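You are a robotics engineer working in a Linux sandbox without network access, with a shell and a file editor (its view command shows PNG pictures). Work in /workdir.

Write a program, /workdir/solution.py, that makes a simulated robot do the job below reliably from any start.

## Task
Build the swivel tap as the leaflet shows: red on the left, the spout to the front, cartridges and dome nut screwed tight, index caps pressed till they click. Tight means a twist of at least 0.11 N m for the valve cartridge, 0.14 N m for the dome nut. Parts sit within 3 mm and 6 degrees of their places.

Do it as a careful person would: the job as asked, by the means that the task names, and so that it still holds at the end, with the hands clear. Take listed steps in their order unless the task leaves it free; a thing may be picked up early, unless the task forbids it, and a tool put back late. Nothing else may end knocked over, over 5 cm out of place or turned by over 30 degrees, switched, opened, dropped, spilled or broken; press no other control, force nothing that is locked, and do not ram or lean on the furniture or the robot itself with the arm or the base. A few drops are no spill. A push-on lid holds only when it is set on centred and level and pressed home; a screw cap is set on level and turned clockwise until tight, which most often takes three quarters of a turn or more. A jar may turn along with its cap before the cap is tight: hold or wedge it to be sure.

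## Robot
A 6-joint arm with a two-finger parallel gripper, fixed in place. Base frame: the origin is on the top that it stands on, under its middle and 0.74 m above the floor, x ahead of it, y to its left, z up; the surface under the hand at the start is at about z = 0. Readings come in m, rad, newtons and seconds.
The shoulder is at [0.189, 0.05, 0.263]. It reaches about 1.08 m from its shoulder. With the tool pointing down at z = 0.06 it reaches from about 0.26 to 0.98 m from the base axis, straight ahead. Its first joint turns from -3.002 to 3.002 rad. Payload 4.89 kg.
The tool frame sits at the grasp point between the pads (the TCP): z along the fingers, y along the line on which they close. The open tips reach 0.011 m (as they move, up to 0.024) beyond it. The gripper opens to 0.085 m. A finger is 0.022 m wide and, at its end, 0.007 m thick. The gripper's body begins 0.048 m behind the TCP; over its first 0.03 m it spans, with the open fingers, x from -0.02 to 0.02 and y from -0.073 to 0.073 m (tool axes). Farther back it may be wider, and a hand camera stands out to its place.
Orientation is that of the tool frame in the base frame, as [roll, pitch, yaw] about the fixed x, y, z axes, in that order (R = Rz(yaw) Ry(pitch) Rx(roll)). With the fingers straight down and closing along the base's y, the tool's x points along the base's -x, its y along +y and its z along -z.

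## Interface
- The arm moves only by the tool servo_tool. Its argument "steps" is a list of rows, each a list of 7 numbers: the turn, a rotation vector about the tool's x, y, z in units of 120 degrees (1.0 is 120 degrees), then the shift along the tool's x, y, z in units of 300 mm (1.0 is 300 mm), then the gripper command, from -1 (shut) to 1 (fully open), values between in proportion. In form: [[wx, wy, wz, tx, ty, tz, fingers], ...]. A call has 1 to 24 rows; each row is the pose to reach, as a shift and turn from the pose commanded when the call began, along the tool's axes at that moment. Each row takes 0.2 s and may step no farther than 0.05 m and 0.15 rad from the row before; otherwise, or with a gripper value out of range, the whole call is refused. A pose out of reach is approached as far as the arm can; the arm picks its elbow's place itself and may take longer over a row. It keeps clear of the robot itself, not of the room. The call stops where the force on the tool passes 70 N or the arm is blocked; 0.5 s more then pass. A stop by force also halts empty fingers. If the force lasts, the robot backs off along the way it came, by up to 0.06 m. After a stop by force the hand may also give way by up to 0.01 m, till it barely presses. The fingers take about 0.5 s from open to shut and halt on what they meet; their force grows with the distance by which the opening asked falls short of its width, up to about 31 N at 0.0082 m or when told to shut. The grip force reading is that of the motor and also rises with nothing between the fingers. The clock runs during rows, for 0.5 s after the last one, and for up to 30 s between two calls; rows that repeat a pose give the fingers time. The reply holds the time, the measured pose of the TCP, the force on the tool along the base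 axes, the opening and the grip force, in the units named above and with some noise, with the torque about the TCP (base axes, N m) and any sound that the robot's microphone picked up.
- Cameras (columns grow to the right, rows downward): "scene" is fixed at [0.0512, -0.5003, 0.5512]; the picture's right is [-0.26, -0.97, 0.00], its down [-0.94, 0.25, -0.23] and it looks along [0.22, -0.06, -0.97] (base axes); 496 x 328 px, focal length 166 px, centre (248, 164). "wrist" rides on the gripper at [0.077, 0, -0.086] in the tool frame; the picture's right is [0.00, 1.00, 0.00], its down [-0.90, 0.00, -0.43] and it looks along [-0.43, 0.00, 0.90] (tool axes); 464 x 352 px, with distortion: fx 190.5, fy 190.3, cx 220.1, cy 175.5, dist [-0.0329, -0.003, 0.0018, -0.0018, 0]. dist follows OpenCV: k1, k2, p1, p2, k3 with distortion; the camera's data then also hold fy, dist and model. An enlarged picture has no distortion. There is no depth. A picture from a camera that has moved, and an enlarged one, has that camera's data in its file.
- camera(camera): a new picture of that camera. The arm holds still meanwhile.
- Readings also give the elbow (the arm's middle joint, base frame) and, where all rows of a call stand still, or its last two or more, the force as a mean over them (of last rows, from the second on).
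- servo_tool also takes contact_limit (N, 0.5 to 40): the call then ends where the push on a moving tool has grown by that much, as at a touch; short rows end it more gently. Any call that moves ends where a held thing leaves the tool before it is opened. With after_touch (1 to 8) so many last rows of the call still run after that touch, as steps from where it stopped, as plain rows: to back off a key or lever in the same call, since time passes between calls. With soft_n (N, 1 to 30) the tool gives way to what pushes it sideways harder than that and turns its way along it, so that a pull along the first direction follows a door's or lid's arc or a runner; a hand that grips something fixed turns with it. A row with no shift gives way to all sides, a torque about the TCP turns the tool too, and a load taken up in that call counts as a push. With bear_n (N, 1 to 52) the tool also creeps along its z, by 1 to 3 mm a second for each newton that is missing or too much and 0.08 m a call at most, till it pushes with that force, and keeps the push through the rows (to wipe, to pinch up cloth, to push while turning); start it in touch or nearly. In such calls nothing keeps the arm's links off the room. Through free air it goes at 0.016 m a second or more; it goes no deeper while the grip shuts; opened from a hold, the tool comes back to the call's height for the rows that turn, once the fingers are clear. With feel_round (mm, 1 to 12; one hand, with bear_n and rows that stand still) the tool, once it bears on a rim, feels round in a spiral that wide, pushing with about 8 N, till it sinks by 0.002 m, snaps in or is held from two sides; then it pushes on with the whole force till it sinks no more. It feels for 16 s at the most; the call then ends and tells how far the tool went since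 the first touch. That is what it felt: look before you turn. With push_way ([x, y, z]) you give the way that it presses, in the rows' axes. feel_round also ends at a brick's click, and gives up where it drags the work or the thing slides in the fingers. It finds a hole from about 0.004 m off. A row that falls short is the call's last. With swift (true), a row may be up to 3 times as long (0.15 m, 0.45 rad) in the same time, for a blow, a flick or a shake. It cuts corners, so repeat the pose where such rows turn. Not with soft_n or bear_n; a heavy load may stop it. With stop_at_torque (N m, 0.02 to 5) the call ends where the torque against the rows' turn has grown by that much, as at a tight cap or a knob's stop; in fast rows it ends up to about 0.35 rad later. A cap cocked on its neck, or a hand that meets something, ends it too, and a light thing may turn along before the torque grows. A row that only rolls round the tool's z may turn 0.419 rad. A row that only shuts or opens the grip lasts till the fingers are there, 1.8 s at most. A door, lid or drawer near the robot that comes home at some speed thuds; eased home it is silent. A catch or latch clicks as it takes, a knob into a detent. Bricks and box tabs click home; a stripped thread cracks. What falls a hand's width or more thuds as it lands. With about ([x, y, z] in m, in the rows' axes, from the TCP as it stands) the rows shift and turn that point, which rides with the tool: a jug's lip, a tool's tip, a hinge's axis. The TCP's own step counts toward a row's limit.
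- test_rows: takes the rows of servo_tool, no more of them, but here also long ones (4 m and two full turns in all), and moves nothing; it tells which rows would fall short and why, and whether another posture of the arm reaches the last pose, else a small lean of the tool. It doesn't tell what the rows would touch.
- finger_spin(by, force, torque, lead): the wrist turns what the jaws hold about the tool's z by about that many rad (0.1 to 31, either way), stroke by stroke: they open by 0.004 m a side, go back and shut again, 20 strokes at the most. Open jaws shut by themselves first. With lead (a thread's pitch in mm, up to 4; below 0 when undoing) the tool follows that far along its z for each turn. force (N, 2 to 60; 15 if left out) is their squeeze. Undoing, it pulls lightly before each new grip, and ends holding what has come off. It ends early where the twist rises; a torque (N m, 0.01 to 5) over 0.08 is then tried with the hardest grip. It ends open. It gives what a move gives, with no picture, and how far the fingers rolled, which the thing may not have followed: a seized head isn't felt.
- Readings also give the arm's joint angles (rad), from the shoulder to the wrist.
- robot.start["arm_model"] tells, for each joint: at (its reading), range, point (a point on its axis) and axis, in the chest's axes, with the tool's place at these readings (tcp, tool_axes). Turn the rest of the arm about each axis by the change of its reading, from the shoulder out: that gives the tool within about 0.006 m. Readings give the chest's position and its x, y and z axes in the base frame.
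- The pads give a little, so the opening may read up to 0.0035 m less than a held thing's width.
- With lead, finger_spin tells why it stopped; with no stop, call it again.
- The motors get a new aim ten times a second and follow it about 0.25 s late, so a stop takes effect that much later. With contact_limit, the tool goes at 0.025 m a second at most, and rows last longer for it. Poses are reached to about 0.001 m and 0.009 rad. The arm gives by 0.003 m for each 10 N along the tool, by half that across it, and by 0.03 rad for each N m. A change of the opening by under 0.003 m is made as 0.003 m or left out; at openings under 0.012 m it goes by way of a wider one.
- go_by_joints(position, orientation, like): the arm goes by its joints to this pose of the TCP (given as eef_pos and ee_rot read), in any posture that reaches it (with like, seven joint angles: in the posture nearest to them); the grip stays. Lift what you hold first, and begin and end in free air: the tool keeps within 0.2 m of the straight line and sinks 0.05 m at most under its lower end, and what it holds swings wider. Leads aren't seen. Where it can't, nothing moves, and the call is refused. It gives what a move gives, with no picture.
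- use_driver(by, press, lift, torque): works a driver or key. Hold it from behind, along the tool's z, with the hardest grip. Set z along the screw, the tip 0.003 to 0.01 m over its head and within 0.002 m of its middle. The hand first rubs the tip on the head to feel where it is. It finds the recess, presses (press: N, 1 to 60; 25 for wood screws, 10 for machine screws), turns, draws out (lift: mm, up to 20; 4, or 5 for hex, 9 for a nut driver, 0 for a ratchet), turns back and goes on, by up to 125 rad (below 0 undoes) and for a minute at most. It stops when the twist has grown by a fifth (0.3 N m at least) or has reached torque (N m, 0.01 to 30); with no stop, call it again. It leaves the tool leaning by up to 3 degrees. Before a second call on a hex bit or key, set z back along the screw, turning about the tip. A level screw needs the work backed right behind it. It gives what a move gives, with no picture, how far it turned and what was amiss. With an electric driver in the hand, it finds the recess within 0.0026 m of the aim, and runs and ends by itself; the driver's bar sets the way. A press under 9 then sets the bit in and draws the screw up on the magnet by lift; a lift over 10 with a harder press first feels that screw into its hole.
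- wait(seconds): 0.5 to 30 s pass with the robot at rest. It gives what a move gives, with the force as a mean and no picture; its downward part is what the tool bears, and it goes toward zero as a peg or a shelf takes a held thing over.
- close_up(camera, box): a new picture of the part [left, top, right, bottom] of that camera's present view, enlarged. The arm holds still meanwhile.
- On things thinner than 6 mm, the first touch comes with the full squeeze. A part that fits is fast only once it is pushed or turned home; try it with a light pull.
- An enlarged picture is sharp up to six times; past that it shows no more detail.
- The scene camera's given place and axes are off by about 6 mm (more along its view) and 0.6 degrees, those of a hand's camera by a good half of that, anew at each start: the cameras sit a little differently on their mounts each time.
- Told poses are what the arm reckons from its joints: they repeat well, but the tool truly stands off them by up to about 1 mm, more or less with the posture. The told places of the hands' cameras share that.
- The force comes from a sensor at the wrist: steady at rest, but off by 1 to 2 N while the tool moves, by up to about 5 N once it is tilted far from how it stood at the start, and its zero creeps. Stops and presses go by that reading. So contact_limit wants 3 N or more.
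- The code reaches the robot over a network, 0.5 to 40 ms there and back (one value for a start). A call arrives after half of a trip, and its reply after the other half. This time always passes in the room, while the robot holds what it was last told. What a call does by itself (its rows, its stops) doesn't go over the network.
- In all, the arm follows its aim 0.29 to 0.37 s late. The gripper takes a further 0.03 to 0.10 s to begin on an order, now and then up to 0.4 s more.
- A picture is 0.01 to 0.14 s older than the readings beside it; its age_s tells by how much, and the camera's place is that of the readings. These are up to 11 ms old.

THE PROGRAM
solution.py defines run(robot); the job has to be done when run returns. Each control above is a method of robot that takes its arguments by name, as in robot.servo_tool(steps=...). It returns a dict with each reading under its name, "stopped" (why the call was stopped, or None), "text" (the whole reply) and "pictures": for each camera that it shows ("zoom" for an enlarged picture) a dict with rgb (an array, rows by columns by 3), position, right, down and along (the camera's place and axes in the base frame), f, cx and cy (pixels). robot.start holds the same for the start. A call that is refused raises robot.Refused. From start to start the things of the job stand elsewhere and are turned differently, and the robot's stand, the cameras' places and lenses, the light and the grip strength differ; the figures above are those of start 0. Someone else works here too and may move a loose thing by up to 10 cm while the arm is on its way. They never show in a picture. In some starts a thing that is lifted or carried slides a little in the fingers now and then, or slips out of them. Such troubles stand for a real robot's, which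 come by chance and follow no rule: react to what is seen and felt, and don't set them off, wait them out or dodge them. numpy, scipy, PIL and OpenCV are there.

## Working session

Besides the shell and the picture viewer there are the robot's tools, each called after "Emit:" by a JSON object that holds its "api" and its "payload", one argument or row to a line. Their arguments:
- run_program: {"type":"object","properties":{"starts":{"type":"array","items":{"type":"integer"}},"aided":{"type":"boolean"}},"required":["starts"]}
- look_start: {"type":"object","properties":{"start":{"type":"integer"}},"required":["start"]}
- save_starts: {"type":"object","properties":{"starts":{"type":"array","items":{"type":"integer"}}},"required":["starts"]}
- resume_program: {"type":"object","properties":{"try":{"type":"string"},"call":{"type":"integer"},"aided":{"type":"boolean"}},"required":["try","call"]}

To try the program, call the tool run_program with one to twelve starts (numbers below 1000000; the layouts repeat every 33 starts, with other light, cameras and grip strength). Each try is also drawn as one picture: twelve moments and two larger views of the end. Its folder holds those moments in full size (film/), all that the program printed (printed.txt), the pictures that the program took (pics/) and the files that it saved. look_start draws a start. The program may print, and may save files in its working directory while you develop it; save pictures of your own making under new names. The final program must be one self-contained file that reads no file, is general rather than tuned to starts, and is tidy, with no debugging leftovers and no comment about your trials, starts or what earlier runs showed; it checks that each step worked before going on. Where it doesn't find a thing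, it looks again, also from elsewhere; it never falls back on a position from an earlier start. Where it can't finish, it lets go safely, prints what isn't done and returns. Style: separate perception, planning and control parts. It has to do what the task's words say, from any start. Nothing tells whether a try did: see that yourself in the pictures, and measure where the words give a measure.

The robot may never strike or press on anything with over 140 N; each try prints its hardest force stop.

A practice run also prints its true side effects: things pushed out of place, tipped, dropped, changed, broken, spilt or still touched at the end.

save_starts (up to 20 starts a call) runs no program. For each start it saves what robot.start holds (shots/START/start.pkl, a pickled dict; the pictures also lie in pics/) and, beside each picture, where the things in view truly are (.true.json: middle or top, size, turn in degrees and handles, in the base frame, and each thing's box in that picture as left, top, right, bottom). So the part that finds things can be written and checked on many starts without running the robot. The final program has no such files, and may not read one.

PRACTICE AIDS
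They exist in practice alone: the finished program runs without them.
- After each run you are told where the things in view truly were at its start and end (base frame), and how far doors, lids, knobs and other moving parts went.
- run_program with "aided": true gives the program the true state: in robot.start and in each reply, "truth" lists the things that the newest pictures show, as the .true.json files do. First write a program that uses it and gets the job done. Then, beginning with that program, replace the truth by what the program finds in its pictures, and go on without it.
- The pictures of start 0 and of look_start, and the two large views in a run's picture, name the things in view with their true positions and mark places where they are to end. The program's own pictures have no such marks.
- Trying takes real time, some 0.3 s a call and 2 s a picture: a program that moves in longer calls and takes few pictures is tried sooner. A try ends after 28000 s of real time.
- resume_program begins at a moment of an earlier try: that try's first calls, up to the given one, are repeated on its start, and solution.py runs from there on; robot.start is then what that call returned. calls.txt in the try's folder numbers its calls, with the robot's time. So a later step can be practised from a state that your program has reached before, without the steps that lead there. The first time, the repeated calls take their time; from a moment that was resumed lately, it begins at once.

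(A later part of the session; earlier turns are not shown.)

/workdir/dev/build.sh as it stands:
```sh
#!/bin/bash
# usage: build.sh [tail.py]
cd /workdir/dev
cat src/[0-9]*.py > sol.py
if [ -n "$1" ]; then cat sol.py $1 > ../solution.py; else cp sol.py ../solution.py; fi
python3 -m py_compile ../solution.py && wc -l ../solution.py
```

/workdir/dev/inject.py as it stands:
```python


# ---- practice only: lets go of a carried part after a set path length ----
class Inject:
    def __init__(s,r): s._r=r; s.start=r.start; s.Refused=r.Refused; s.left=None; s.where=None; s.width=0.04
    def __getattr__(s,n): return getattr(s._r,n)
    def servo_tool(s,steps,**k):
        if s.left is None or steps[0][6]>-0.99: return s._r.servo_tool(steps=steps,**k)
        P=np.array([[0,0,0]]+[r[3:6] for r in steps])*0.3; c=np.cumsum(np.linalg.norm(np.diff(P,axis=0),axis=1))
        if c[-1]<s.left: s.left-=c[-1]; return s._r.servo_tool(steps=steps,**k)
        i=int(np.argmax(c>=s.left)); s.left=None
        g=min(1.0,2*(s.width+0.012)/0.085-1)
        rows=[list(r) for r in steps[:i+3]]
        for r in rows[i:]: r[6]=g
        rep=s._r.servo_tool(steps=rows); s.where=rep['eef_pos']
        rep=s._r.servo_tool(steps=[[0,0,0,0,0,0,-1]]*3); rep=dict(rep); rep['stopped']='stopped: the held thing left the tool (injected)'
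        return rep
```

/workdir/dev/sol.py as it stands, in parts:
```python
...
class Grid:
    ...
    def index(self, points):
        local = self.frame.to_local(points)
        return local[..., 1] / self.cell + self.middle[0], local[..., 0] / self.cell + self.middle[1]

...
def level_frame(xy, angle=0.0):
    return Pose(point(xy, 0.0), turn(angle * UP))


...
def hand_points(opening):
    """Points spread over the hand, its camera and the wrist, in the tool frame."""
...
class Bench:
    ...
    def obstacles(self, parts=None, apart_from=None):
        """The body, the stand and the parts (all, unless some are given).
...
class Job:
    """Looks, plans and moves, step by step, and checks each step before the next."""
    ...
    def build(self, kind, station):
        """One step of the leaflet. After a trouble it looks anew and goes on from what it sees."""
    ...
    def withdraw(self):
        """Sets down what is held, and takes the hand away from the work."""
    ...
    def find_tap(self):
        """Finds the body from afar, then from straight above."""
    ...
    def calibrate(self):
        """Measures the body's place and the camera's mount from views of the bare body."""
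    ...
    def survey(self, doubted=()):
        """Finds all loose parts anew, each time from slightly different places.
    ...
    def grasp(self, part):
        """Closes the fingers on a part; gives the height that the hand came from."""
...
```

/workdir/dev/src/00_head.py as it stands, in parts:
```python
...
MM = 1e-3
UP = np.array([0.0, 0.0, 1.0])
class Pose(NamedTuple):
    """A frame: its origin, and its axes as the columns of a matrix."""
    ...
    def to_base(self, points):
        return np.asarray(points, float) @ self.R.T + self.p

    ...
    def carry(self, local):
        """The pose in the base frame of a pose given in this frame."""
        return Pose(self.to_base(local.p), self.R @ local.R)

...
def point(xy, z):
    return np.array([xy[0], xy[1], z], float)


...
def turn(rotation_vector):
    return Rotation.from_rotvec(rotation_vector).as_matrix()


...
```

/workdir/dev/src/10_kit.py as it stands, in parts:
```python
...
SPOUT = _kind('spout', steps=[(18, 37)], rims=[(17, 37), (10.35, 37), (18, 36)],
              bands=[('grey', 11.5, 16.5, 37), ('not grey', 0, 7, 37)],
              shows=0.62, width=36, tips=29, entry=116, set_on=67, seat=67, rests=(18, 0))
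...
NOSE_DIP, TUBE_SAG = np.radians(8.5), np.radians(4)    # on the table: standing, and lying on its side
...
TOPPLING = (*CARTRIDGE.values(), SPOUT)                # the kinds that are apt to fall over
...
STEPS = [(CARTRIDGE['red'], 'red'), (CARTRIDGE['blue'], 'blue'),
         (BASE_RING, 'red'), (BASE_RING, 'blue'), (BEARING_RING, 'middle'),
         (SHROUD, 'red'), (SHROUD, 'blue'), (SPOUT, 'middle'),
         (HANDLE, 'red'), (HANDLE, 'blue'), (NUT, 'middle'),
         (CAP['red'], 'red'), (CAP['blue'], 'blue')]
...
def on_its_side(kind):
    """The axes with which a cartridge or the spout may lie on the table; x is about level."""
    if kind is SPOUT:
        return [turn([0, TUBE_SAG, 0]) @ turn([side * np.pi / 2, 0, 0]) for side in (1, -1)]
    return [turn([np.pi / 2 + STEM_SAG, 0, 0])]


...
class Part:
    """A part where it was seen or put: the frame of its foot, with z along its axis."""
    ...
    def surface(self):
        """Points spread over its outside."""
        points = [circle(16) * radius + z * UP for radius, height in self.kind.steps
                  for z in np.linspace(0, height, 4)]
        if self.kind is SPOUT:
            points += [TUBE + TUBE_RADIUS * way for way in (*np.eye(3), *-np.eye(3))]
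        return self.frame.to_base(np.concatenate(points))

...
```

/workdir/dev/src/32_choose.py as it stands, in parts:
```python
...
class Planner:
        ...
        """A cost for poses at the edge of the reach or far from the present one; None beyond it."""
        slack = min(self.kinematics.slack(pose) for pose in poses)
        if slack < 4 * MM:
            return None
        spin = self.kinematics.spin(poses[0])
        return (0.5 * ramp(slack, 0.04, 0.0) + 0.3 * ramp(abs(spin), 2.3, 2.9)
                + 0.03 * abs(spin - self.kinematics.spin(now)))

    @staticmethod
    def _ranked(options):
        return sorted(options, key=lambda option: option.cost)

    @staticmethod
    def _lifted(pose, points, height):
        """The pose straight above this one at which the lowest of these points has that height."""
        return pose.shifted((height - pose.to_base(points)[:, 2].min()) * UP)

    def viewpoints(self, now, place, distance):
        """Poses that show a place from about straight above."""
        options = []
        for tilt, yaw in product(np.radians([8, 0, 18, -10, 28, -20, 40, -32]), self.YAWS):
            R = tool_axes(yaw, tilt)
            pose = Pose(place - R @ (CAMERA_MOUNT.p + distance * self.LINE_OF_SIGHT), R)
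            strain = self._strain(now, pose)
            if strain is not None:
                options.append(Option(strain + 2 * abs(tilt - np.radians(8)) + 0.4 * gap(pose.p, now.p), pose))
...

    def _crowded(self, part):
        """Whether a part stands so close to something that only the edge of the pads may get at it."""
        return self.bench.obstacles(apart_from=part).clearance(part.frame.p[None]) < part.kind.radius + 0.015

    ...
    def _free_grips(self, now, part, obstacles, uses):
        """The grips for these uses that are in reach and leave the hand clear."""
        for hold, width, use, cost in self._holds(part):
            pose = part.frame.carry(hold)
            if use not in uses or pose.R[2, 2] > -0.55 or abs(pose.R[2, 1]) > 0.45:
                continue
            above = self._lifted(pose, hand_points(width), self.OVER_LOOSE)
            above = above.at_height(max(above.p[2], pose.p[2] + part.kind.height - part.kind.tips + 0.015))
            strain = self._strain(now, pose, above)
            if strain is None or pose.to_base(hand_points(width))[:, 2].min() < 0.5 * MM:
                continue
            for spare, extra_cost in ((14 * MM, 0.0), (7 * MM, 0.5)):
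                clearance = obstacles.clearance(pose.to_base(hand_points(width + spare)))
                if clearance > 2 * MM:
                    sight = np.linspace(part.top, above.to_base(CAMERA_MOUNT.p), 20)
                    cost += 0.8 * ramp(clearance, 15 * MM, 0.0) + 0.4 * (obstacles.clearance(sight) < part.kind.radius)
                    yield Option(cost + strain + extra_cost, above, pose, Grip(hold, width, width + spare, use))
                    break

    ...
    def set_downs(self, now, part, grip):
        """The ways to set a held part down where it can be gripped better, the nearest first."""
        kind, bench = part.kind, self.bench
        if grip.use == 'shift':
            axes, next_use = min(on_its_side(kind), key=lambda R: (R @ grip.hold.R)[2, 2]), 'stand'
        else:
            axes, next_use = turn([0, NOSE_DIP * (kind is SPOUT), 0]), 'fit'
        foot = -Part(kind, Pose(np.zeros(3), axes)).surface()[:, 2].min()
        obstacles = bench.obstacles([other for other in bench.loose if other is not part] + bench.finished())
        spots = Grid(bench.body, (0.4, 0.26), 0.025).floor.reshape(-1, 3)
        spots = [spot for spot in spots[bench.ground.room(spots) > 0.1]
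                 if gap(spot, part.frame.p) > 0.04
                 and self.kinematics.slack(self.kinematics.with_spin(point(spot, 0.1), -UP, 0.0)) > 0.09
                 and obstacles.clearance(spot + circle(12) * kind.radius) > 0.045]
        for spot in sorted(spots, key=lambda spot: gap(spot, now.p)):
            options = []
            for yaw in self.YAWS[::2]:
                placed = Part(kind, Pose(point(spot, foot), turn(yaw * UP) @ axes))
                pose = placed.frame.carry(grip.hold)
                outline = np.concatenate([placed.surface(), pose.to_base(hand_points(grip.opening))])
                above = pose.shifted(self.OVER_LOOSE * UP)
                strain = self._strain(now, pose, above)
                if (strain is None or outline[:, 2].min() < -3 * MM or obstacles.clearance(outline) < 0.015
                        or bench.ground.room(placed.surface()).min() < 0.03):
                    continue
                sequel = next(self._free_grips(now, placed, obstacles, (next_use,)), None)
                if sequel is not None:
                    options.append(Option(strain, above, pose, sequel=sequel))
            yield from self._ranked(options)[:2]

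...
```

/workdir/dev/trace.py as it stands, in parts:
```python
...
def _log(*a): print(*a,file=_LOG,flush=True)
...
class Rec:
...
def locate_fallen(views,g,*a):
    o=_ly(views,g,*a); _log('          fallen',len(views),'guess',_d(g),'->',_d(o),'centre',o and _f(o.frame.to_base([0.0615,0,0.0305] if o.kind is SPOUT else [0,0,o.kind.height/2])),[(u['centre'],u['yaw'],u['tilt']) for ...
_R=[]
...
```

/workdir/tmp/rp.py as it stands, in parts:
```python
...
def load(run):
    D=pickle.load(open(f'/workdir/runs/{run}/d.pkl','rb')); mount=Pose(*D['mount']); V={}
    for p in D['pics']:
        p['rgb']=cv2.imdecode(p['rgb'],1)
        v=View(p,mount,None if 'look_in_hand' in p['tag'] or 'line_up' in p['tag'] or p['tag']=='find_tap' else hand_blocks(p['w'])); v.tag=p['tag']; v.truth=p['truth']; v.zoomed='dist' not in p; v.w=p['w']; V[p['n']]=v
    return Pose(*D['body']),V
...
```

```bash
cd /workdir && python3 - <<'E'
p='dev/src/32_choose.py'; s=open(p).read()
s=s.replace('''            above = self._lifted(pose, hand_points(width), self.OVER_LOOSE)
''','''            if use != 'fit' and self._resting(part.kind, hold, use).carry(hold).to_base(hand_points(width))[:, 2].min() < MM:
                continue
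            above = self._lifted(pose, hand_points(width), self.OVER_LOOSE)
''')
a=s.index("        if grip.use == 'shift':\n            axes"); b=s.index("        obstacles = bench.obstacles([other for other in bench.loose if other is not part]")
s=s[:a]+'''        resting, next_use = self._resting(kind, grip.hold, grip.use), 'stand' if grip.use == 'shift' else 'fit'
'''+s[b:]
s=s.replace("Pose(point(spot, foot), turn(yaw * UP) @ axes))","level_frame(spot, yaw).carry(resting))")
s=s.replace('''    def _crowded(self''','''    @staticmethod
    def _resting(kind, hold, use):
        """The frame, over the origin, in which a part is set down from a hold."""
        if use == 'shift':
            axes = min(on_its_side(kind), key=lambda R: (R @ hold.R)[2, 2])
        else:
            axes = turn([0, NOSE_DIP * (kind is SPOUT), 0])
        return Pose(-Part(kind, Pose(np.zeros(3), axes)).surface()[:, 2].min() * UP, axes)

    def _crowded(self''')
open(p,'w').write(s)
E
dev/build.sh; cd tmp; python3 t47.py 2>/dev/null
```

```text
2089 ../solution.py
start1 red c 87 z 28 1s stand(31 opts, cost 4.5, hand tilt 32, open 36) down tilt 55 d 343 fit(195 opts, cost 0.0, hand tilt 0, open 36)
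start1 spout 91 z 20 0s stand(4 opts, cost 3.3, hand tilt 46, open 50) down tilt 46 d 450 fit(18 opts, cost 0.1, hand tilt 8, open 50)
start5 spout 175 z 28 1s shift(6 opts, cost 6.4, hand tilt 53, open 50) down tilt 35 d 380 stand(38 opts, cost 3.6, hand tilt 45, open 50) down tilt 46 d 52 fit(19 opts, cost 0.0, hand tilt 8, open 50)
start5 red c 98 z 27 1s shift(24 opts, cost 6.3, hand tilt nan, open 36) down tilt 1 d 307 stand(21 opts, cost 3.5, hand tilt 44, open 36) down tilt 55 d 43 fit(200 opts, cost 0.0, hand tilt 0, open 36)
start5 blue  98 z 27 1s shift(16 opts, cost 6.3, hand tilt 0, open 36) down tilt 1 d 264 stand(21 opts, cost 3.5, hand tilt 44, open 36) down tilt 55 d 43 fit(200 opts, cost 0.0, hand tilt 0, open 36)
start7 spout 87 z 20 1s shift(19 opts, cost 6.3, hand tilt nan, open 33) down tilt 7 d 270 stand(14 opts, cost 4.2, hand tilt 35, open 50) down tilt 55 d 70 fit(21 opts, cost 0.0, hand tilt 8, open 50)
start7 red c 87 z 28 1s stand(31 opts, cost 4.1, hand tilt 32, open 36) down tilt 55 d 153 fit(177 opts, cost 0.0, hand tilt 0, open 36)
start7 blue  98 z 27 1s stand(37 opts, cost 4.0, hand tilt 43, open 36) down tilt 55 d 56 fit(183 opts, cost 0.0, hand tilt 0, open 36)
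start9 spout 90 z 19 0s stand(10 opts, cost 3.6, hand tilt 47, open 50) down tilt 46 d 281 fit(21 opts, cost 0.0, hand tilt 8, open 50)
start9 blue  120 z 20 1s shift(26 opts, cost 7.0, hand tilt nan, open 36) down tilt 21 d 321 stand(43 opts, cost 3.6, hand tilt 44, open 36) down tilt 55 d 24 fit(199 opts, cost 0.0, hand tilt 0, open 36)
start12 spout 89 z 10 1s shift(40 opts, cost 6.3, hand tilt nan, open 33) down tilt 2 d 521 stand(23 opts, cost 4.0, hand tilt 35, open 50) down tilt 55 d 89 fit(11 opts, cost 0.0, hand tilt 9, open 50)
start12 red c 92 z 11 1s shift(6 opts, cost 8.3, hand tilt 20, open 36) down tilt 27 d 190 stand(41 opts, cost 4.1, hand tilt 44, open 36) down tilt 55 d 30 fit(182 opts, cost 0.0, hand tilt 0, open 36)
start12 blue  98 z 10 1s shift(16 opts, cost 6.6, hand tilt nan, open 36) down tilt 1 d 36 stand(43 opts, cost 4.1, hand tilt 44, open 36) down tilt 55 d 43 fit(197 opts, cost 0.0, hand tilt 0, open 36)
start16 spout 22 z 52 0s stand(10 opts, cost 2.2, hand tilt 23, open 50) down tilt 13 d 144 fit(15 opts, cost 0.0, hand tilt 8, open 50)
start16 red c 98 z 28 3s move blue cartridge shift(27 opts, cost 6.3, hand tilt 0, open 36) down tilt 1 d 121 stand(43 opts, cost 3.8, hand tilt 44, open 36) down tilt 55 d 220 fit(201 opts, cost 0.0, hand tilt 0, open 36)
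start17 spout 89 z 19 0s stand(16 opts, cost 3.8, hand tilt 46, open 50) down tilt 46 d 283 fit(22 opts, cost 0.0, hand tilt 8, open 50)
start17 blue  98 z 28 1s shift(18 opts, cost 6.3, hand tilt nan, open 36) down tilt 1 d 228 stand(21 opts, cost 4.3, hand tilt 54, open 36) down tilt 45 d 200 fit(178 opts, cost 0.0, hand tilt 0, open 36)
```

```bash
cd /workdir/dev && cat > exp_fall.py <<'E'


def run(robot):
    inj=Inject(robot); robot=Rec(inj); _R[:]=[robot]; job=Job(robot); rng=np.random.default_rng(int(abs(robot.start['eef_pos'][0])*1e5)+1)
    done=set(); grasp=job.grasp
    def g(part):
        h=grasp(part)
        if part.kind in TOPPLING and part.kind not in done:
            done.add(part.kind); inj.left=rng.uniform(0.05,0.24); inj.width=job.load.grip.width; _log('   INJECT',part.kind.name,inj.left)
        return h
    job.grasp=g
    try:
        job.find_tap(); job.calibrate(); job.survey()
        for step in [STEPS[i] for i in (0,1,4,7)]:
            try: job.build(*step); job.to_do.remove(step)
            except Trouble as e: print('FAILED',e)
        job.withdraw()
    except Exception: _log(_tb.format_exc()); print(_tb.format_exc()[-600:])
    finally:
        b=job.bench.body
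        _pk.dump(dict(pics=robot.pics,body=None if b is None else tuple(b),mount=tuple(job.camera.mount)),open('d.pkl','wb'))
        print('calls',robot.n,'t',robot.t,'cpu',round(_tm.process_time()))
E
cat trace.py inject.py exp_fall.py > tail.py; ./build.sh tail.py
```

```text
2199 ../solution.py
```

Emit:
{"api": "run_program", "payload": {
  "starts": [1,3,6,11,15,18],
  "aided": true
}}

```text
start 1: the program ran to its end; ended at 1047 s after 542 calls; force stops 0; side effects: none; picture: runs/026_start1/film.png
truly, at the start (base frame, m): base ring middle [0.366, 0.0, 0.005], turned 94.0 degrees; valve shroud middle [0.683, 0.019, 0.015], turned 44.0 degrees; fluted handle middle [0.651, -0.279, 0.012], turned -154.0 degrees; base ring middle [0.569, -0.311, 0.005], turned 130.0 degrees; valve shroud middle [0.481, -0.319, 0.015], turned -100.0 degrees; fluted handle middle [0.743, -0.289, 0.012], turned 139.0 degrees; bearing ring middle [0.775, 0.023, 0.005], turned -28.0 degrees; swivel spout middle [0.213, -0.238, 0.048], turned -155.0 degrees; valve cartridge middle [0.32, -0.287, 0.041], turned -175.0 degrees; index cap middle [0.55, -0.223, 0.006], turned -136.0 degrees; valve cartridge middle [0.375, -0.282, 0.041], turned -175.0 degrees; index cap middle [0.423, -0.201, 0.006], turned 87.0 degrees; dome nut middle [0.355, -0.129, 0.01], turned -21.0 degrees
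truly, at the end (base frame, m): base ring middle [0.366, 0.0, 0.005], turned 94.0 degrees; valve shroud middle [0.683, 0.019, 0.015], turned 44.0 degrees; fluted handle middle [0.651, -0.279, 0.012], turned -154.0 degrees; base ring middle [0.569, -0.311, 0.005], turned 130.0 degrees; valve shroud middle [0.481, -0.319, 0.015], turned -100.0 degrees; fluted handle middle [0.743, -0.289, 0.012], turned 139.0 degrees; bearing ring middle [0.601, -0.118, 0.063], turned -44.0 degrees; swivel spout middle [0.6, -0.056, 0.096], turned -180.0 degrees; valve cartridge middle [0.676, -0.118, 0.097], turned -133.0 degrees; index cap middle [0.55, -0.223, 0.006], turned -136.0 degrees; valve cartridge middle [0.524, -0.118, 0.097], turned 178.0 degrees; index cap middle [0.423, -0.201, 0.006], turned 87.0 degrees; dome nut middle [0.355, -0.129, 0.01], turned -21.0 degrees; leaflet middle [0.512, -0.484, 0.133], turned 175.0 degrees
red cartridge: a free move ended early: stopped: the held thing left the tool (injected).
red cartridge: the red cartridge has slipped in the fingers.
blue cartridge: a free move ended early: stopped: the held thing left the tool (injected).
blue cartridge: the fingers did not close on the blue cartridge as they should.
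spout: a guarded move ended early: stopped in row 3: the held thing left the tool; the commanded pose is now the measured one.
spout: a free move ended early: stopped: the held thing left the tool (injected).
calls 539 t 1046.7 cpu 219

start 3: the program ran to its end; ended at 1200 s after 669 calls; force stops 0; side effects: none; picture: runs/026_start3/film.png
truly, at the start (base frame, m): base ring middle [0.784, -0.261, 0.005], turned -61.0 degrees; valve shroud middle [0.365, -0.062, 0.015], turned -89.0 degrees; fluted handle middle [0.431, -0.346, 0.012], turned 59.0 degrees; base ring middle [0.604, -0.277, 0.005], turned -70.0 degrees; valve shroud middle [0.666, 0.044, 0.015], turned 166.0 degrees; fluted handle middle [0.537, -0.002, 0.012], turned 0.0 degrees; bearing ring middle [0.303, -0.225, 0.004], turned 38.0 degrees; swivel spout middle [1.014, -0.079, 0.047], turned 3.0 degrees; valve cartridge middle [0.935, 0.008, 0.041], turned -18.0 degrees; valve cartridge middle [0.882, 0.024, 0.041], turned -18.0 degrees; dome nut middle [0.789, -0.092, 0.01], turned 24.0 degrees
truly, at the end (base frame, m): base ring middle [0.784, -0.261, 0.005], turned -61.0 degrees; valve shroud middle [0.365, -0.062, 0.015], turned -89.0 degrees; fluted handle middle [0.431, -0.346, 0.012], turned 59.0 degrees; base ring middle [0.65, -0.331, 0.005], turned -40.0 degrees; valve shroud middle [0.666, 0.044, 0.015], turned 166.0 degrees; fluted handle middle [0.537, -0.002, 0.012], turned 0.0 degrees; bearing ring middle [0.601, -0.131, 0.062], turned -90.0 degrees; swivel spout middle [0.601, -0.194, 0.096], turned 1.0 degrees; valve cartridge middle [0.524, -0.132, 0.097], turned 50.0 degrees; index cap middle [0.696, -0.037, 0.006], turned 4.0 degrees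; valve cartridge middle [0.296, -0.229, 0.01], turned -18.0 degrees; index cap middle [0.805, -0.041, 0.006], turned -150.0 degrees; dome nut middle [0.789, -0.092, 0.01], turned 24.0 degrees
red cartridge: a free move ended early: stopped: the held thing left the tool (injected).
red cartridge: the fingers did not close on the red cartridge as they should.
blue cartridge: a free move ended early: stopped: the held thing left the tool (injected).
blue cartridge: the fingers did not close on the blue cartridge as they should.
blue cartridge: the fingers did not close on the blue cartridge as they should.
blue cartridge: the fingers did not close on the blue cartridge as they should.
blue cartridge: the fingers did not close on the blue cartridge as they should.
blue cartridge: the fingers did not close on the blue cartridge as they should.
FAILED the blue cartridge could not be fitted
bearing ring: the bearing ring is not where it was.
bearing ring: a guarded move ended early: stopped in row 4: the held thing left the tool; the commanded pose is now the measured one.
spout: a free move ended early: stopped: the held thing left the tool (injected).
calls 666 t 1200.4 cpu 288

start 6: the program ran to its end; ended at 1204 s after 653 calls; force stops 0; side effects: none; picture: runs/026_start6/film.png
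truly, at the start (base frame, m): base ring middle [0.455, 0.268, 0.005], turned -31.0 degrees; valve shroud middle [0.639, 0.164, 0.015], turned -127.0 degrees; fluted handle middle [0.45, 0.369, 0.012], turned 53.0 degrees; base ring middle [0.795, 0.317, 0.005], turned -8.0 degrees; valve shroud middle [0.394, 0.089, 0.015], turned 53.0 degrees; fluted handle middle [0.56, 0.381, 0.012], turned -39.0 degrees; bearing ring middle [0.841, 0.48, 0.005], turned 165.0 degrees; swivel spout middle [0.354, -0.085, 0.048], turned -109.0 degrees; valve cartridge middle [0.464, -0.044, 0.041], turned -130.0 degrees; index cap middle [0.591, 0.086, 0.006], turned -160.0 degrees; valve cartridge middle [0.499, -0.002, 0.041], turned -130.0 degrees; index cap middle [0.652, 0.077, 0.006], turned -120.0 degrees; dome nut middle [0.385, 0.012, 0.01], turned -113.0 degrees; peg stand middle [0.451, -0.059, 0.027], turned -130.0 degrees; masking tape roll middle [0.451, -0.409, 0.012], turned -135.0 degrees
truly, at the end (base frame, m): base ring middle [0.366, 0.27, 0.005], turned -30.0 degrees; valve shroud middle [0.719, 0.376, 0.015], turned -107.0 degrees; fluted handle middle [0.437, 0.412, 0.012], turned 53.0 degrees; base ring middle [0.795, 0.317, 0.005], turned -8.0 degrees; valve shroud middle [0.4, 0.094, 0.015], turned 58.0 degrees; fluted handle middle [0.56, 0.381, 0.012], turned -39.0 degrees; bearing ring middle [0.544, 0.235, 0.063], turned 151.0 degrees; swivel spout middle [0.501, 0.28, 0.096], turned -137.0 degrees; valve cartridge middle [0.597, 0.288, 0.097], turned 178.0 degrees; index cap middle [0.591, 0.086, 0.006], turned -160.0 degrees; valve cartridge middle [0.489, 0.181, 0.097], turned 104.0 degrees; index cap middle [0.652, 0.077, 0.006], turned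 -120.0 degrees; dome nut middle [0.385, 0.012, 0.01], turned -113.0 degrees; leaflet middle [0.854, 0.066, 0.133], turned -131.0 degrees; peg stand middle [0.453, -0.061, 0.027], turned -130.0 degrees
red cartridge: a free move ended early: stopped: the held thing left the tool (injected).
red cartridge: it got lost while it was turned.
blue cartridge: a free move ended early: stopped: the held thing left the tool (injected).
spout: a free move ended early: stopped: the held thing left the tool (injected).
calls 650 t 1203.7 cpu 158

start 11: the program ran to its end; ended at 877 s after 440 calls; force stops 0; side effects: none; picture: runs/026_start11/film.png
truly, at the start (base frame, m): base ring middle [0.634, -0.078, 0.005], turned 92.0 degrees; valve shroud middle [0.49, -0.342, 0.015], turned -151.0 degrees; fluted handle middle [0.62, 0.021, 0.012], turned -107.0 degrees; base ring middle [0.838, -0.316, 0.005], turned -146.0 degrees; valve shroud middle [0.406, -0.21, 0.015], turned 17.0 degrees; fluted handle middle [0.896, -0.1, 0.012], turned -3.0 degrees; bearing ring middle [0.877, -0.241, 0.005], turned 82.0 degrees; swivel spout middle [0.208, -0.312, 0.048], turned -147.0 degrees; valve cartridge middle [0.32, -0.346, 0.041], turned -167.0 degrees; index cap middle [0.562, -0.32, 0.006], turned 156.0 degrees; valve cartridge middle [0.374, -0.334, 0.041], turned -167.0 degrees; index cap middle [0.618, -0.246, 0.006], turned -107.0 degrees; dome nut middle [0.374, -0.136, 0.01], turned -177.0 degrees; leaflet middle [0.565, -0.538, 0.133], turned -180.0 degrees; peg stand middle [0.301, -0.351, 0.027], turned -167.0 degrees
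truly, at the end (base frame, m): base ring middle [0.726, -0.018, 0.005], turned 92.0 degrees; valve shroud middle [0.544, -0.405, 0.015], turned -158.0 degrees; fluted handle middle [0.62, 0.021, 0.012], turned -107.0 degrees; base ring middle [0.838, -0.316, 0.005], turned -146.0 degrees; valve shroud middle [0.406, -0.209, 0.015], turned 17.0 degrees; fluted handle middle [0.896, -0.1, 0.012], turned -3.0 degrees; bearing ring middle [0.6, -0.168, 0.063], turned 67.0 degrees; swivel spout middle [0.6, -0.106, 0.096], turned 180.0 degrees; valve cartridge middle [0.676, -0.168, 0.097], turned -63.0 degrees; index cap middle [0.573, -0.322, 0.006], turned 151.0 degrees; valve cartridge middle [0.524, -0.168, 0.097], turned 72.0 degrees; index cap middle [0.618, -0.246, 0.006], turned -107.0 degrees; dome nut middle [0.374, -0.136, 0.01], turned -177.0 degrees; peg stand middle [0.452, -0.29, 0.042], turned 163.0 degrees; leaflet middle [0.565, -0.538, 0.133], turned -180.0 degrees
red cartridge: a free move ended early: stopped: the held thing left the tool (injected).
blue cartridge: a free move ended early: stopped: the held thing left the tool (injected).
spout: a free move ended early: stopped: the held thing left the tool (injected).
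spout: it does not show in the hand.
calls 437 t 876.8 cpu 134

start 15: the program ran to its end; ended at 1618 s after 1049 calls; force stops 0; side effects: none; picture: runs/026_start15/film.png
truly, at the start (base frame, m): base ring middle [0.417, -0.387, 0.005], turned 158.0 degrees; valve shroud middle [0.54, -0.635, 0.015], turned 127.0 degrees; fluted handle middle [0.548, -0.772, 0.012], turned 81.0 degrees; base ring middle [0.533, -0.472, 0.005], turned -61.0 degrees; valve shroud middle [0.195, -0.399, 0.015], turned -168.0 degrees; fluted handle middle [0.405, -0.633, 0.012], turned 13.0 degrees; bearing ring middle [0.219, -0.582, 0.005], turned -47.0 degrees; swivel spout middle [0.046, -0.316, 0.048], turned 154.0 degrees; valve cartridge middle [0.074, -0.43, 0.041], turned 134.0 degrees; index cap middle [0.317, -0.536, 0.006], turned 113.0 degrees; valve cartridge middle [0.112, -0.47, 0.041], turned 134.0 degrees; dome nut middle [0.171, -0.252, 0.01], turned 108.0 degrees
truly, at the end (base frame, m): base ring middle [0.412, -0.296, 0.005], turned 157.0 degrees; valve shroud middle [0.54, -0.635, 0.015], turned 127.0 degrees; fluted handle middle [0.548, -0.772, 0.012], turned 81.0 degrees; base ring middle [0.533, -0.472, 0.005], turned -61.0 degrees; valve shroud middle [0.19, -0.396, 0.015], turned -163.0 degrees; fluted handle middle [0.405, -0.633, 0.012], turned 13.0 degrees; bearing ring middle [0.377, -0.473, 0.063], turned -17.0 degrees; swivel spout middle [0.273, -0.825, 0.015], turned -149.0 degrees; valve cartridge middle [0.43, -0.526, 0.097], turned 104.0 degrees; index cap middle [0.317, -0.536, 0.006], turned 113.0 degrees; valve cartridge middle [0.221, -0.416, 0.01], turned 83.0 degrees; index cap middle [0.244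, -0.525, 0.006], turned 146.0 degrees; dome nut middle [0.171, -0.252, 0.01], turned 108.0 degrees; peg stand middle [0.06, -0.416, 0.027], turned 133.0 degrees
red cartridge: a free move ended early: stopped: the held thing left the tool (injected).
blue cartridge: a free move ended early: stopped: the held thing left the tool (injected).
blue cartridge: there is no way to get there.
blue cartridge: there is no way to get there.
blue cartridge: there is no way to get there.
blue cartridge: there is no way to get there.
blue cartridge: there is no way to get there.
FAILED the blue cartridge could not be fitted
spout: a free move ended early: stopped: the held thing left the tool (injected).
spout: no good grip on it was found.
spout: it is nowhere to be seen.
spout: it is nowhere to be seen.
spout: it is nowhere to be seen.
spout: it is nowhere to be seen.
FAILED the spout could not be fitted
calls 1046 t 1618.3 cpu 584

start 18: the program ran to its end; ended at 1102 s after 631 calls; force stops 0; side effects: none; picture: runs/026_start18/film.png
truly, at the start (base frame, m): base ring middle [0.398, -0.222, 0.005], turned -100.0 degrees; valve shroud middle [0.794, -0.39, 0.015], turned 106.0 degrees; fluted handle middle [0.669, -0.325, 0.012], turned -108.0 degrees; base ring middle [0.784, -0.193, 0.005], turned 1.0 degrees; valve shroud middle [0.221, -0.097, 0.015], turned 119.0 degrees; fluted handle middle [0.964, -0.309, 0.012], turned 144.0 degrees; bearing ring middle [0.871, -0.209, 0.005], turned -35.0 degrees; swivel spout middle [0.274, -0.315, 0.048], turned -144.0 degrees; valve cartridge middle [0.388, -0.343, 0.041], turned -164.0 degrees; valve cartridge middle [0.441, -0.328, 0.041], turned -164.0 degrees; dome nut middle [0.293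, -0.154, 0.01], turned 166.0 degrees; masking tape roll middle [0.08, -0.558, 0.012], turned -180.0 degrees; peg stand middle [0.369, -0.349, 0.027], turned -164.0 degrees
truly, at the end (base frame, m): base ring middle [0.397, -0.221, 0.005], turned -99.0 degrees; valve shroud middle [0.794, -0.39, 0.015], turned 106.0 degrees; fluted handle middle [0.669, -0.325, 0.012], turned -108.0 degrees; base ring middle [0.784, -0.193, 0.005], turned 1.0 degrees; valve shroud middle [0.221, -0.097, 0.015], turned 119.0 degrees; fluted handle middle [0.964, -0.309, 0.012], turned 144.0 degrees; bearing ring middle [0.6, -0.168, 0.063], turned -36.0 degrees; swivel spout middle [0.602, -0.106, 0.096], turned 178.0 degrees; valve cartridge middle [0.436, -0.224, 0.011], turned -16.0 degrees; index cap middle [0.576, -0.253, 0.006], turned 173.0 degrees; valve cartridge middle [0.524, -0.168, 0.097], turned -89.0 degrees; index cap middle [0.562, -0.296, 0.006], turned -35.0 degrees; dome nut middle [0.293, -0.154, 0.01], turned 166.0 degrees; peg stand middle [0.369, -0.349, 0.027], turned -164.0 degrees; leaflet middle [0.624, -0.541, 0.133], turned 180.0 degrees
red cartridge: a free move ended early: stopped: the held thing left the tool (injected).
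red cartridge: there is no way to get there.
red cartridge: there is no way to get there.
red cartridge: there is no way to get there.
red cartridge: there is no way to get there.
red cartridge: there is no way to get there.
FAILED the red cartridge could not be fitted
blue cartridge: a free move ended early: stopped: the held thing left the tool (injected).
spout: a free move ended early: stopped: the held thing left the tool (injected).
spout: there is no way to get there.
calls 628 t 1101.7 cpu 278
```

```bash
cd /workdir && ls runs | tail -7 && cat > tmp/lg.sh <<'E'
#!/bin/bash
# lg.sh RUN [from-pattern] : the log without plain moves and survey lists
grep -v '^      #\|^        <\|^ *go #\|look_closely #' /workdir/runs/$1/log.txt | sed 's/^ *//' | cut -c1-${2:-230}
E
chmod +x tmp/lg.sh; tmp/lg.sh 026_start1 | head -120
```

```text
025_start9
026_start1
026_start11
026_start15
026_start18
026_start3
026_start6
find_tap
go_high 
calibrate
mount [2.8, -1.2, -3.5] body [600.2, -118.4, 0.0] -179.95350757118382
survey
build red cartridge red
make_room <red cartridge [676.2, -118.3, 62.0] lean 0.0 yaw 90.0 s 1.00>
fetch red cartridge
pick <red cartridge [319.8, -287.4, 6.0] lean 0.0 yaw 0.0 s 0.73>
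grasp <red cartridge [319.8, -287.4, 6.0] lean 0.0 yaw 0.0 s 0.73>
truth valve cartridge [0.32, -0.287, 0.041] -175.0 0
INJECT red cartridge 0.06146670815898973
!! pick a free move ended early: stopped: the held thing left the tool (injected)
!! fetch a free move ended early: stopped: the held thing left the tool (injected)
recover <red cartridge [676.2, -118.3, 62.0] lean 0.0 yaw 90.0 s 1.00>
let_go
survey 
seek_fallen red cartridge 
look_from_sides <red cartridge [320.3, -286.1, 0.0] lean 0.0 yaw 60.0 s 0.49>
fallen 3 guess <red cartridge [320.3, -286.1, 0.0] lean 0.0 yaw 60.0 s 0.49> -> <red cartridge [319.8, -287.4, 3.4] lean 0.3 yaw 68.6 s 0.71> centre [319.7, -287.3, 38.4] [([0.683, 0.019, 0.015], 44.0, 0), ([0.481, -0.319, 0.015],
make_room <red cartridge [676.2, -118.3, 62.0] lean 0.0 yaw 90.0 s 1.00>
fetch red cartridge
pick <red cartridge [319.7, -287.1, 6.0] lean 0.0 yaw 0.0 s 0.78>
grasp <red cartridge [319.7, -287.1, 6.0] lean 0.0 yaw 0.0 s 0.78>
truth valve cartridge [0.32, -0.286, 0.041] -173.0 0
!! pick the red cartridge has slipped in the fingers
!! fetch the red cartridge has slipped in the fingers
recover <red cartridge [676.2, -118.3, 62.0] lean 0.0 yaw 90.0 s 1.00>
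let_go
set_down
survey 
seek_fallen red cartridge 
look_from_sides <red cartridge [447.6, 4.0, 0.0] lean 0.0 yaw 78.0 s 0.41>
fallen 3 guess <red cartridge [447.6, 4.0, 0.0] lean 0.0 yaw 78.0 s 0.41> -> <red cartridge [448.6, 5.0, -2.6] lean 0.2 yaw 80.8 s 0.73> centre [448.5, 4.9, 32.4] [([0.683, 0.019, 0.015], 44.0, 0), ([0.481, -0.319, 0.015], -100.0,
make_room <red cartridge [676.2, -118.3, 62.0] lean 0.0 yaw 90.0 s 1.00>
fetch red cartridge
pick <red cartridge [448.4, 4.7, 0.0] lean 0.0 yaw 0.0 s 0.35>
grasp <red cartridge [448.4, 4.7, 0.0] lean 0.0 yaw 0.0 s 0.35>
truth valve cartridge [0.448, 0.006, 0.035] -108.0 0
set_on <red cartridge [676.2, -118.3, 62.0] lean 0.0 yaw 90.0 s 1.00>
line_up <red cartridge [676.2, -118.3, 62.0] lean 0.0 yaw 90.0 s 1.00>
held #162 <red cartridge [676.7, -117.9, 152.7] lean 0.1 yaw -0.1 s 1.00> -> <red cartridge [676.2, -118.4, 136.3] lean 0.3 yaw -0.1 s 0.85> moved [0.3, -0.7, 16.4] SLID
held #165 <red cartridge [676.2, -118.4, 72.4] lean 0.4 yaw -0.1 s 1.00> -> <red cartridge [676.6, -118.2, 71.5] lean 0.4 yaw -0.1 s 0.91> moved [-0.3, 0.4, 0.9] 
fasten <red cartridge [676.2, -118.3, 62.0] lean 0.0 yaw 90.0 s 1.00>
check_seat <red cartridge [676.2, -118.3, 62.0] lean 0.0 yaw 90.0 s 1.00>
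truth valve cartridge [0.676, -0.118, 0.097] -133.0 0
build blue cartridge blue
make_room <blue cartridge [524.2, -118.5, 62.0] lean 0.0 yaw 90.0 s 1.00>
fetch blue cartridge
pick <blue cartridge [374.2, -281.9, 6.0] lean 0.0 yaw 0.0 s 0.67>
grasp <blue cartridge [374.2, -281.9, 6.0] lean 0.0 yaw 0.0 s 0.67>
truth valve cartridge [0.375, -0.282, 0.041] -175.0 0
INJECT blue cartridge 0.13477577375766703
set_on <blue cartridge [524.2, -118.5, 62.0] lean 0.0 yaw 90.0 s 1.00>
!! go a free move ended early: stopped: the held thing left the tool (injected)
!! set_on a free move ended early: stopped: the held thing left the tool (injected)
recover <blue cartridge [524.2, -118.5, 62.0] lean 0.0 yaw 90.0 s 1.00>
let_go
survey 
seek_fallen blue cartridge 
look_from_sides <blue cartridge [360.3, -286.1, 0.0] lean 0.0 yaw 48.0 s 0.51>
fallen 3 guess <blue cartridge [360.3, -286.1, 0.0] lean 0.0 yaw 48.0 s 0.51> -> <blue cartridge [371.9, -265.1, 29.9] lean 95.3 yaw -29.2 s 0.80> centre [354.9, -295.5, 26.7] [([0.683, 0.019, 0.015], 44.0, 0), ([0.481, -0.319, 0.
make_room <blue cartridge [524.2, -118.5, 62.0] lean 0.0 yaw 90.0 s 1.00>
fetch blue cartridge
pick <blue cartridge [371.9, -265.1, 29.9] lean 95.3 yaw -29.2 s 0.80>
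grasp <blue cartridge [371.9, -265.1, 29.9] lean 95.3 yaw -29.2 s 0.80>
look_from_sides <blue cartridge [371.9, -265.1, 29.9] lean 95.3 yaw -29.2 s 0.80>
fallen 3 guess <blue cartridge [371.9, -265.1, 29.9] lean 95.3 yaw -29.2 s 0.80> -> <blue cartridge [371.8, -265.0, 30.2] lean 96.2 yaw -29.2 s 0.81> centre [354.8, -295.4, 26.4] [([0.683, 0.019, 0.015], 44.0, 0), ([0.481, -0.319,
!! grasp the fingers did not close on the blue cartridge as they should
!! pick the fingers did not close on the blue cartridge as they should
!! fetch the fingers did not close on the blue cartridge as they should
recover <blue cartridge [524.2, -118.5, 62.0] lean 0.0 yaw 90.0 s 1.00>
let_go
survey 
seek_fallen blue cartridge 
look_from_sides <blue cartridge [360.3, -283.6, 18.0] lean 0.0 yaw 24.0 s 0.53>
fallen 3 guess <blue cartridge [360.3, -283.6, 18.0] lean 0.0 yaw 24.0 s 0.53> -> <blue cartridge [372.5, -265.5, 29.7] lean 94.3 yaw -30.3 s 0.79> centre [354.9, -295.7, 27.1] [([0.683, 0.019, 0.015], 44.0, 0), ([0.481, -0.319, 0
seek_fallen blue cartridge 
look_from_sides <blue cartridge [360.3, -286.1, 0.0] lean 0.0 yaw 24.0 s 0.51>
fallen 3 guess <blue cartridge [360.3, -286.1, 0.0] lean 0.0 yaw 24.0 s 0.51> -> <blue cartridge [372.7, -265.6, 30.2] lean 95.7 yaw -30.3 s 0.81> centre [355.2, -295.7, 26.7] [([0.683, 0.019, 0.015], 44.0, 0), ([0.481, -0.319, 0.
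make_room <blue cartridge [524.2, -118.5, 62.0] lean 0.0 yaw 90.0 s 1.00>
fetch blue cartridge
pick <blue cartridge [372.7, -265.6, 30.2] lean 95.7 yaw -30.3 s 0.81>
grasp <blue cartridge [372.7, -265.6, 30.2] lean 95.7 yaw -30.3 s 0.81>
look_from_sides <blue cartridge [372.7, -265.6, 30.2] lean 95.7 yaw -30.3 s 0.81>
fallen 3 guess <blue cartridge [372.7, -265.6, 30.2] lean 95.7 yaw -30.3 s 0.81> -> <blue cartridge [372.6, -265.3, 30.7] lean 96.7 yaw -30.1 s 0.81> centre [355.2, -295.4, 26.6] [([0.683, 0.019, 0.015], 44.0, 0), ([0.481, -0.319,
set_down
pick <blue cartridge [450.1, 6.5, 0.0] lean 0.0 yaw 30.0 s 1.00>
grasp <blue cartridge [450.1, 6.5, 0.0] lean 0.0 yaw 30.0 s 1.00>
truth valve cartridge [0.448, 0.008, 0.035] -60.0 0
set_on <blue cartridge [524.2, -118.5, 62.0] lean 0.0 yaw 90.0 s 1.00>
line_up <blue cartridge [524.2, -118.5, 62.0] lean 0.0 yaw 90.0 s 1.00>
held #347 <blue cartridge [524.6, -117.9, 152.2] lean 0.2 yaw -105.0 s 1.00> -> <blue cartridge [524.6, -118.6, 151.7] lean 0.7 yaw -105.0 s 0.94> moved [-0.3, -0.6, 0.5] 
fasten <blue cartridge [524.2, -118.5, 62.0] lean 0.0 yaw 90.0 s 1.00>
check_seat <blue cartridge [524.2, -118.5, 62.0] lean 0.0 yaw 90.0 s 1.00>
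truth valve cartridge [0.524, -0.118, 0.097] 178.0 0
build bearing ring middle
make_room <bearing ring [600.2, -118.4, 58.0] lean 0.0 yaw 90.0 s 1.00>
fetch bearing ring
pick <bearing ring [775.7, 22.6, 0.0] lean 0.0 yaw 0.0 s 0.75>
grasp <bearing ring [775.7, 22.6, 0.0] lean 0.0 yaw 0.0 s 0.75>
truth bearing ring [0.775, 0.023, 0.005] -28.0 0
set_on <bearing ring [600.2, -118.4, 58.0] lean 0.0 yaw 90.0 s 1.00>
line_up <bearing ring [600.2, -118.4, 58.0] lean 0.0 yaw 90.0 s 1.00>
held #378 <bearing ring [600.4, -119.0, 151.8] lean 0.1 yaw -15.0 s 1.00> -> <bearing ring [600.2, -119.3, 152.5] lean 0.9 yaw -15.0 s 0.94> moved [0.0, -0.3, -0.7] 
held #385 <bearing ring [600.6, -117.6, 101.3] lean 1.0 yaw -14.9 s 1.00> -> <bearing ring [600.6, -117.7, 101.0] lean 0.9 yaw -14.9 s 0.89> moved [-0.1, -0.1, 0.2] 
fasten <bearing ring [600.2, -118.4, 58.0] lean 0.0 yaw 90.0 s 1.00>
check_seat <bearing ring [600.2, -118.4, 58.0] lean 0.0 yaw 90.0 s 1.00>
truth bearing ring [0.601, -0.117, 0.063] -44.0 0
build spout middle
make_room <spout [600.2, -118.4, 67.0] lean 0.0 yaw 90.0 s 1.00>
fetch spout
pick <spout [240.1, -294.5, 18.0] lean 0.0 yaw 115.5 s 0.82>
grasp <spout [240.1, -294.5, 18.0] lean 0.0 yaw 115.5 s 0.82>
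truth swivel spout [0.213, -0.238, 0.048] -154.0 1
INJECT spout 0.2060349979012615
!! pick a guarded move ended early: stopped in row 3: the held thing left the tool; the commanded pose is now the measured one
!! fetch a guarded move ended early: stopped in row 3: the held thing left the tool; the commanded pose is now the measured one
recover <spout [600.2, -118.4, 67.0] lean 0.0 yaw 90.0 s 1.00>
let_go
```

```bash
cd /workdir && sed -i "s/if ('swivel' if g.kind is SPOUT else 'valve') in u\['name'\]/if ('swivel' if g.kind is SPOUT else 'valve c') in u['name']/" dev/trace.py; for s in 1 3; do echo == $s; grep -n -B7 '!! grasp the fingers did not' runs/026_start$s/log.txt | grep -v 'fallen' | sed 's/  */ /g' | cut -c1-200 | head -40; done
```

```text
== 1
288- #230 461s servo_ 2 [361.2, -282.3, 118.8] F [-0.2, -0.6, 0.6] w 36.0 0.0 
289- #231 462s servo_ 2 [361.5, -283.4, 118.8] F [-0.2, -0.6, 0.4] w 36.0 0.0 
290- #232 466s servo_ 8 {'contact_limit': 6} [361.5, -283.2, 55.4] F [0.3, -0.4, 0.1] w 36.0 0.0 
291- #233 467s servo_ 2 [362.4, -282.8, 55.2] F [0.7, -1.0, 0.1] w 36.0 0.0 
292- #234 468s servo_ 2 [361.8, -283.0, 54.4] F [0.6, -1.0, 1.1] w 36.0 0.1 
293- #235 469s servo_ 4 {'contact_limit': 6} [361.8, -283.2, 44.8] F [0.0, -1.0, 0.8] w 36.0 0.1 
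294- #236 470s servo_ 1 [361.8, -283.2, 44.8] F [0.1, -0.7, 0.7] w 26.8 43.7 
295: !! grasp the fingers did not close on the blue cartridge as they should
== 3
123- #108 165s servo_ 8 {'contact_limit': 6} [874.5, -11.4, 61.1] F [0.0, 0.3, 0.1] w 36.0 0.1 
124- #109 166s servo_ 2 [874.6, -11.4, 61.3] F [-0.2, 0.2, 0.1] w 36.0 0.0 
125- #110 167s servo_ 2 [874.6, -11.4, 61.3] F [-0.2, 0.2, 0.0] w 36.0 0.0 
126- #111 168s servo_ 2 [873.8, -12.8, 61.3] F [0.1, 0.6, -0.3] w 36.0 0.2 
127- #112 169s servo_ 2 [874.6, -11.4, 61.4] F [-0.1, 0.5, -0.3] w 36.0 0.1 
128- #113 170s servo_ 4 {'contact_limit': 6} [874.7, -11.4, 51.0] F [0.3, 0.2, 0.1] w 36.0 0.0 
129- #114 172s servo_ 1 [874.6, -11.4, 50.9] F [-0.1, 0.2, 0.1] w 26.7 31.2 
130: !! grasp the fingers did not close on the red cartridge as they should
--
290- #230 447s servo_ 2 [839.1, 134.8, 119.0] F [0.2, 0.1, 0.0] w 36.0 0.1 
291- #231 448s servo_ 2 [840.0, 135.1, 118.6] F [-0.1, 0.1, -0.5] w 36.0 0.0 
292- #232 449s servo_ 2 [839.2, 134.0, 118.7] F [-0.1, 0.1, -0.1] w 36.0 0.0 
293- #233 450s servo_ 2 [840.1, 134.4, 118.6] F [-0.2, 0.0, -0.1] w 36.0 0.0 
294- #234 454s servo_ 11 {'contact_limit': 6} [839.6, 134.3, 37.6] F [0.0, 0.0, 0.2] w 36.0 0.1 
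295- #235 456s servo_ 4 {'contact_limit': 6} [839.8, 134.3, 27.9] F [0.1, 0.2, 0.0] w 36.0 0.1 
296- #236 457s servo_ 1 [839.7, 134.4, 28.1] F [-0.2, 0.3, 0.3] w 26.7 30.8 
297: !! grasp the fingers did not close on the blue cartridge as they should
--
352- #277 523s servo_ 1 [839.6, 134.7, 119.2] F [-0.8, -0.1, -0.1] w 34.5 0.1 
353- #278 524s servo_ 2 [839.6, 134.7, 119.2] F [-0.5, -0.1, -0.4] w 34.5 0.0 
354- #279 528s servo_ 11 {'contact_limit': 6} [840.0, 134.0, 37.8] F [0.0, -0.1, 0.2] w 34.5 0.0 
355- #280 530s servo_ 2 [839.6, 134.9, 37.4] F [0.0, -0.1, -0.4] w 34.5 0.0 
356- #281 530s servo_ 2 [839.6, 134.7, 37.3] F [-0.2, -0.3, -0.2] w 34.5 0.1 
357- #282 532s servo_ 4 {'contact_limit': 6} [839.9, 134.4, 27.3] F [-0.1, -0.2, 0.1] w 34.5 0.1 
358- #283 533s servo_ 1 [839.9, 134.4, 27.4] F [-0.2, 0.1, 0.6] w 26.7 31.1 
359: !! grasp the fingers did not close on the blue cartridge as they should
--
413- #324 610s servo_ 21 [839.6, 134.7, 118.7] F [-0.1, -0.3, 0.1] w 34.5 0.1 
414- go #324 -> <opt 6.43 [839.8, 134.6, 118.9] <grip shift 36.0 tilt 96>> 0.0s
415- #325 611s servo_ 1 [839.6, 134.7, 118.8] F [0.2, -0.6, 0.0] w 34.5 0.0 
416- #326 612s servo_ 2 [839.6, 134.7, 118.7] F [0.0, -0.1, 0.2] w 34.5 0.0 
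417- #327 616s servo_ 11 {'contact_limit': 6} [839.9, 134.6, 38.3] F [-0.2, 0.0, -0.3] w 34.5 0.1 
418- #328 617s servo_ 4 {'contact_limit': 6} [839.7, 134.9, 27.9] F [0.2, 0.0, 0.2] w 34.5 0.1 
419- #329 618s servo_ 1 [839.6, 135.1, 28.0] F [0.0, 0.1, 0.5] w 26.7 30.5 
420: !! grasp the fingers did not close on the blue cartridge as they should
--
479- #374 701s servo_ 11 {'contact_limit': 6} [839.2, 134.4, 38.1] F [-0.3, -0.1, 0.1] w 34.5 0.1 
480- #375 702s servo_ 2 [840.3, 134.8, 37.9] F [-0.3, -0.1, -0.1] w 34.5 0.1 
481- #376 703s servo_ 2 [840.3, 134.7, 37.9] F [-0.5, -0.1, 0.0] w 34.5 0.0 
482- #377 704s servo_ 2 [839.3, 134.4, 37.9] F [0.0, 0.1, -0.1] w 34.5 0.1 
```

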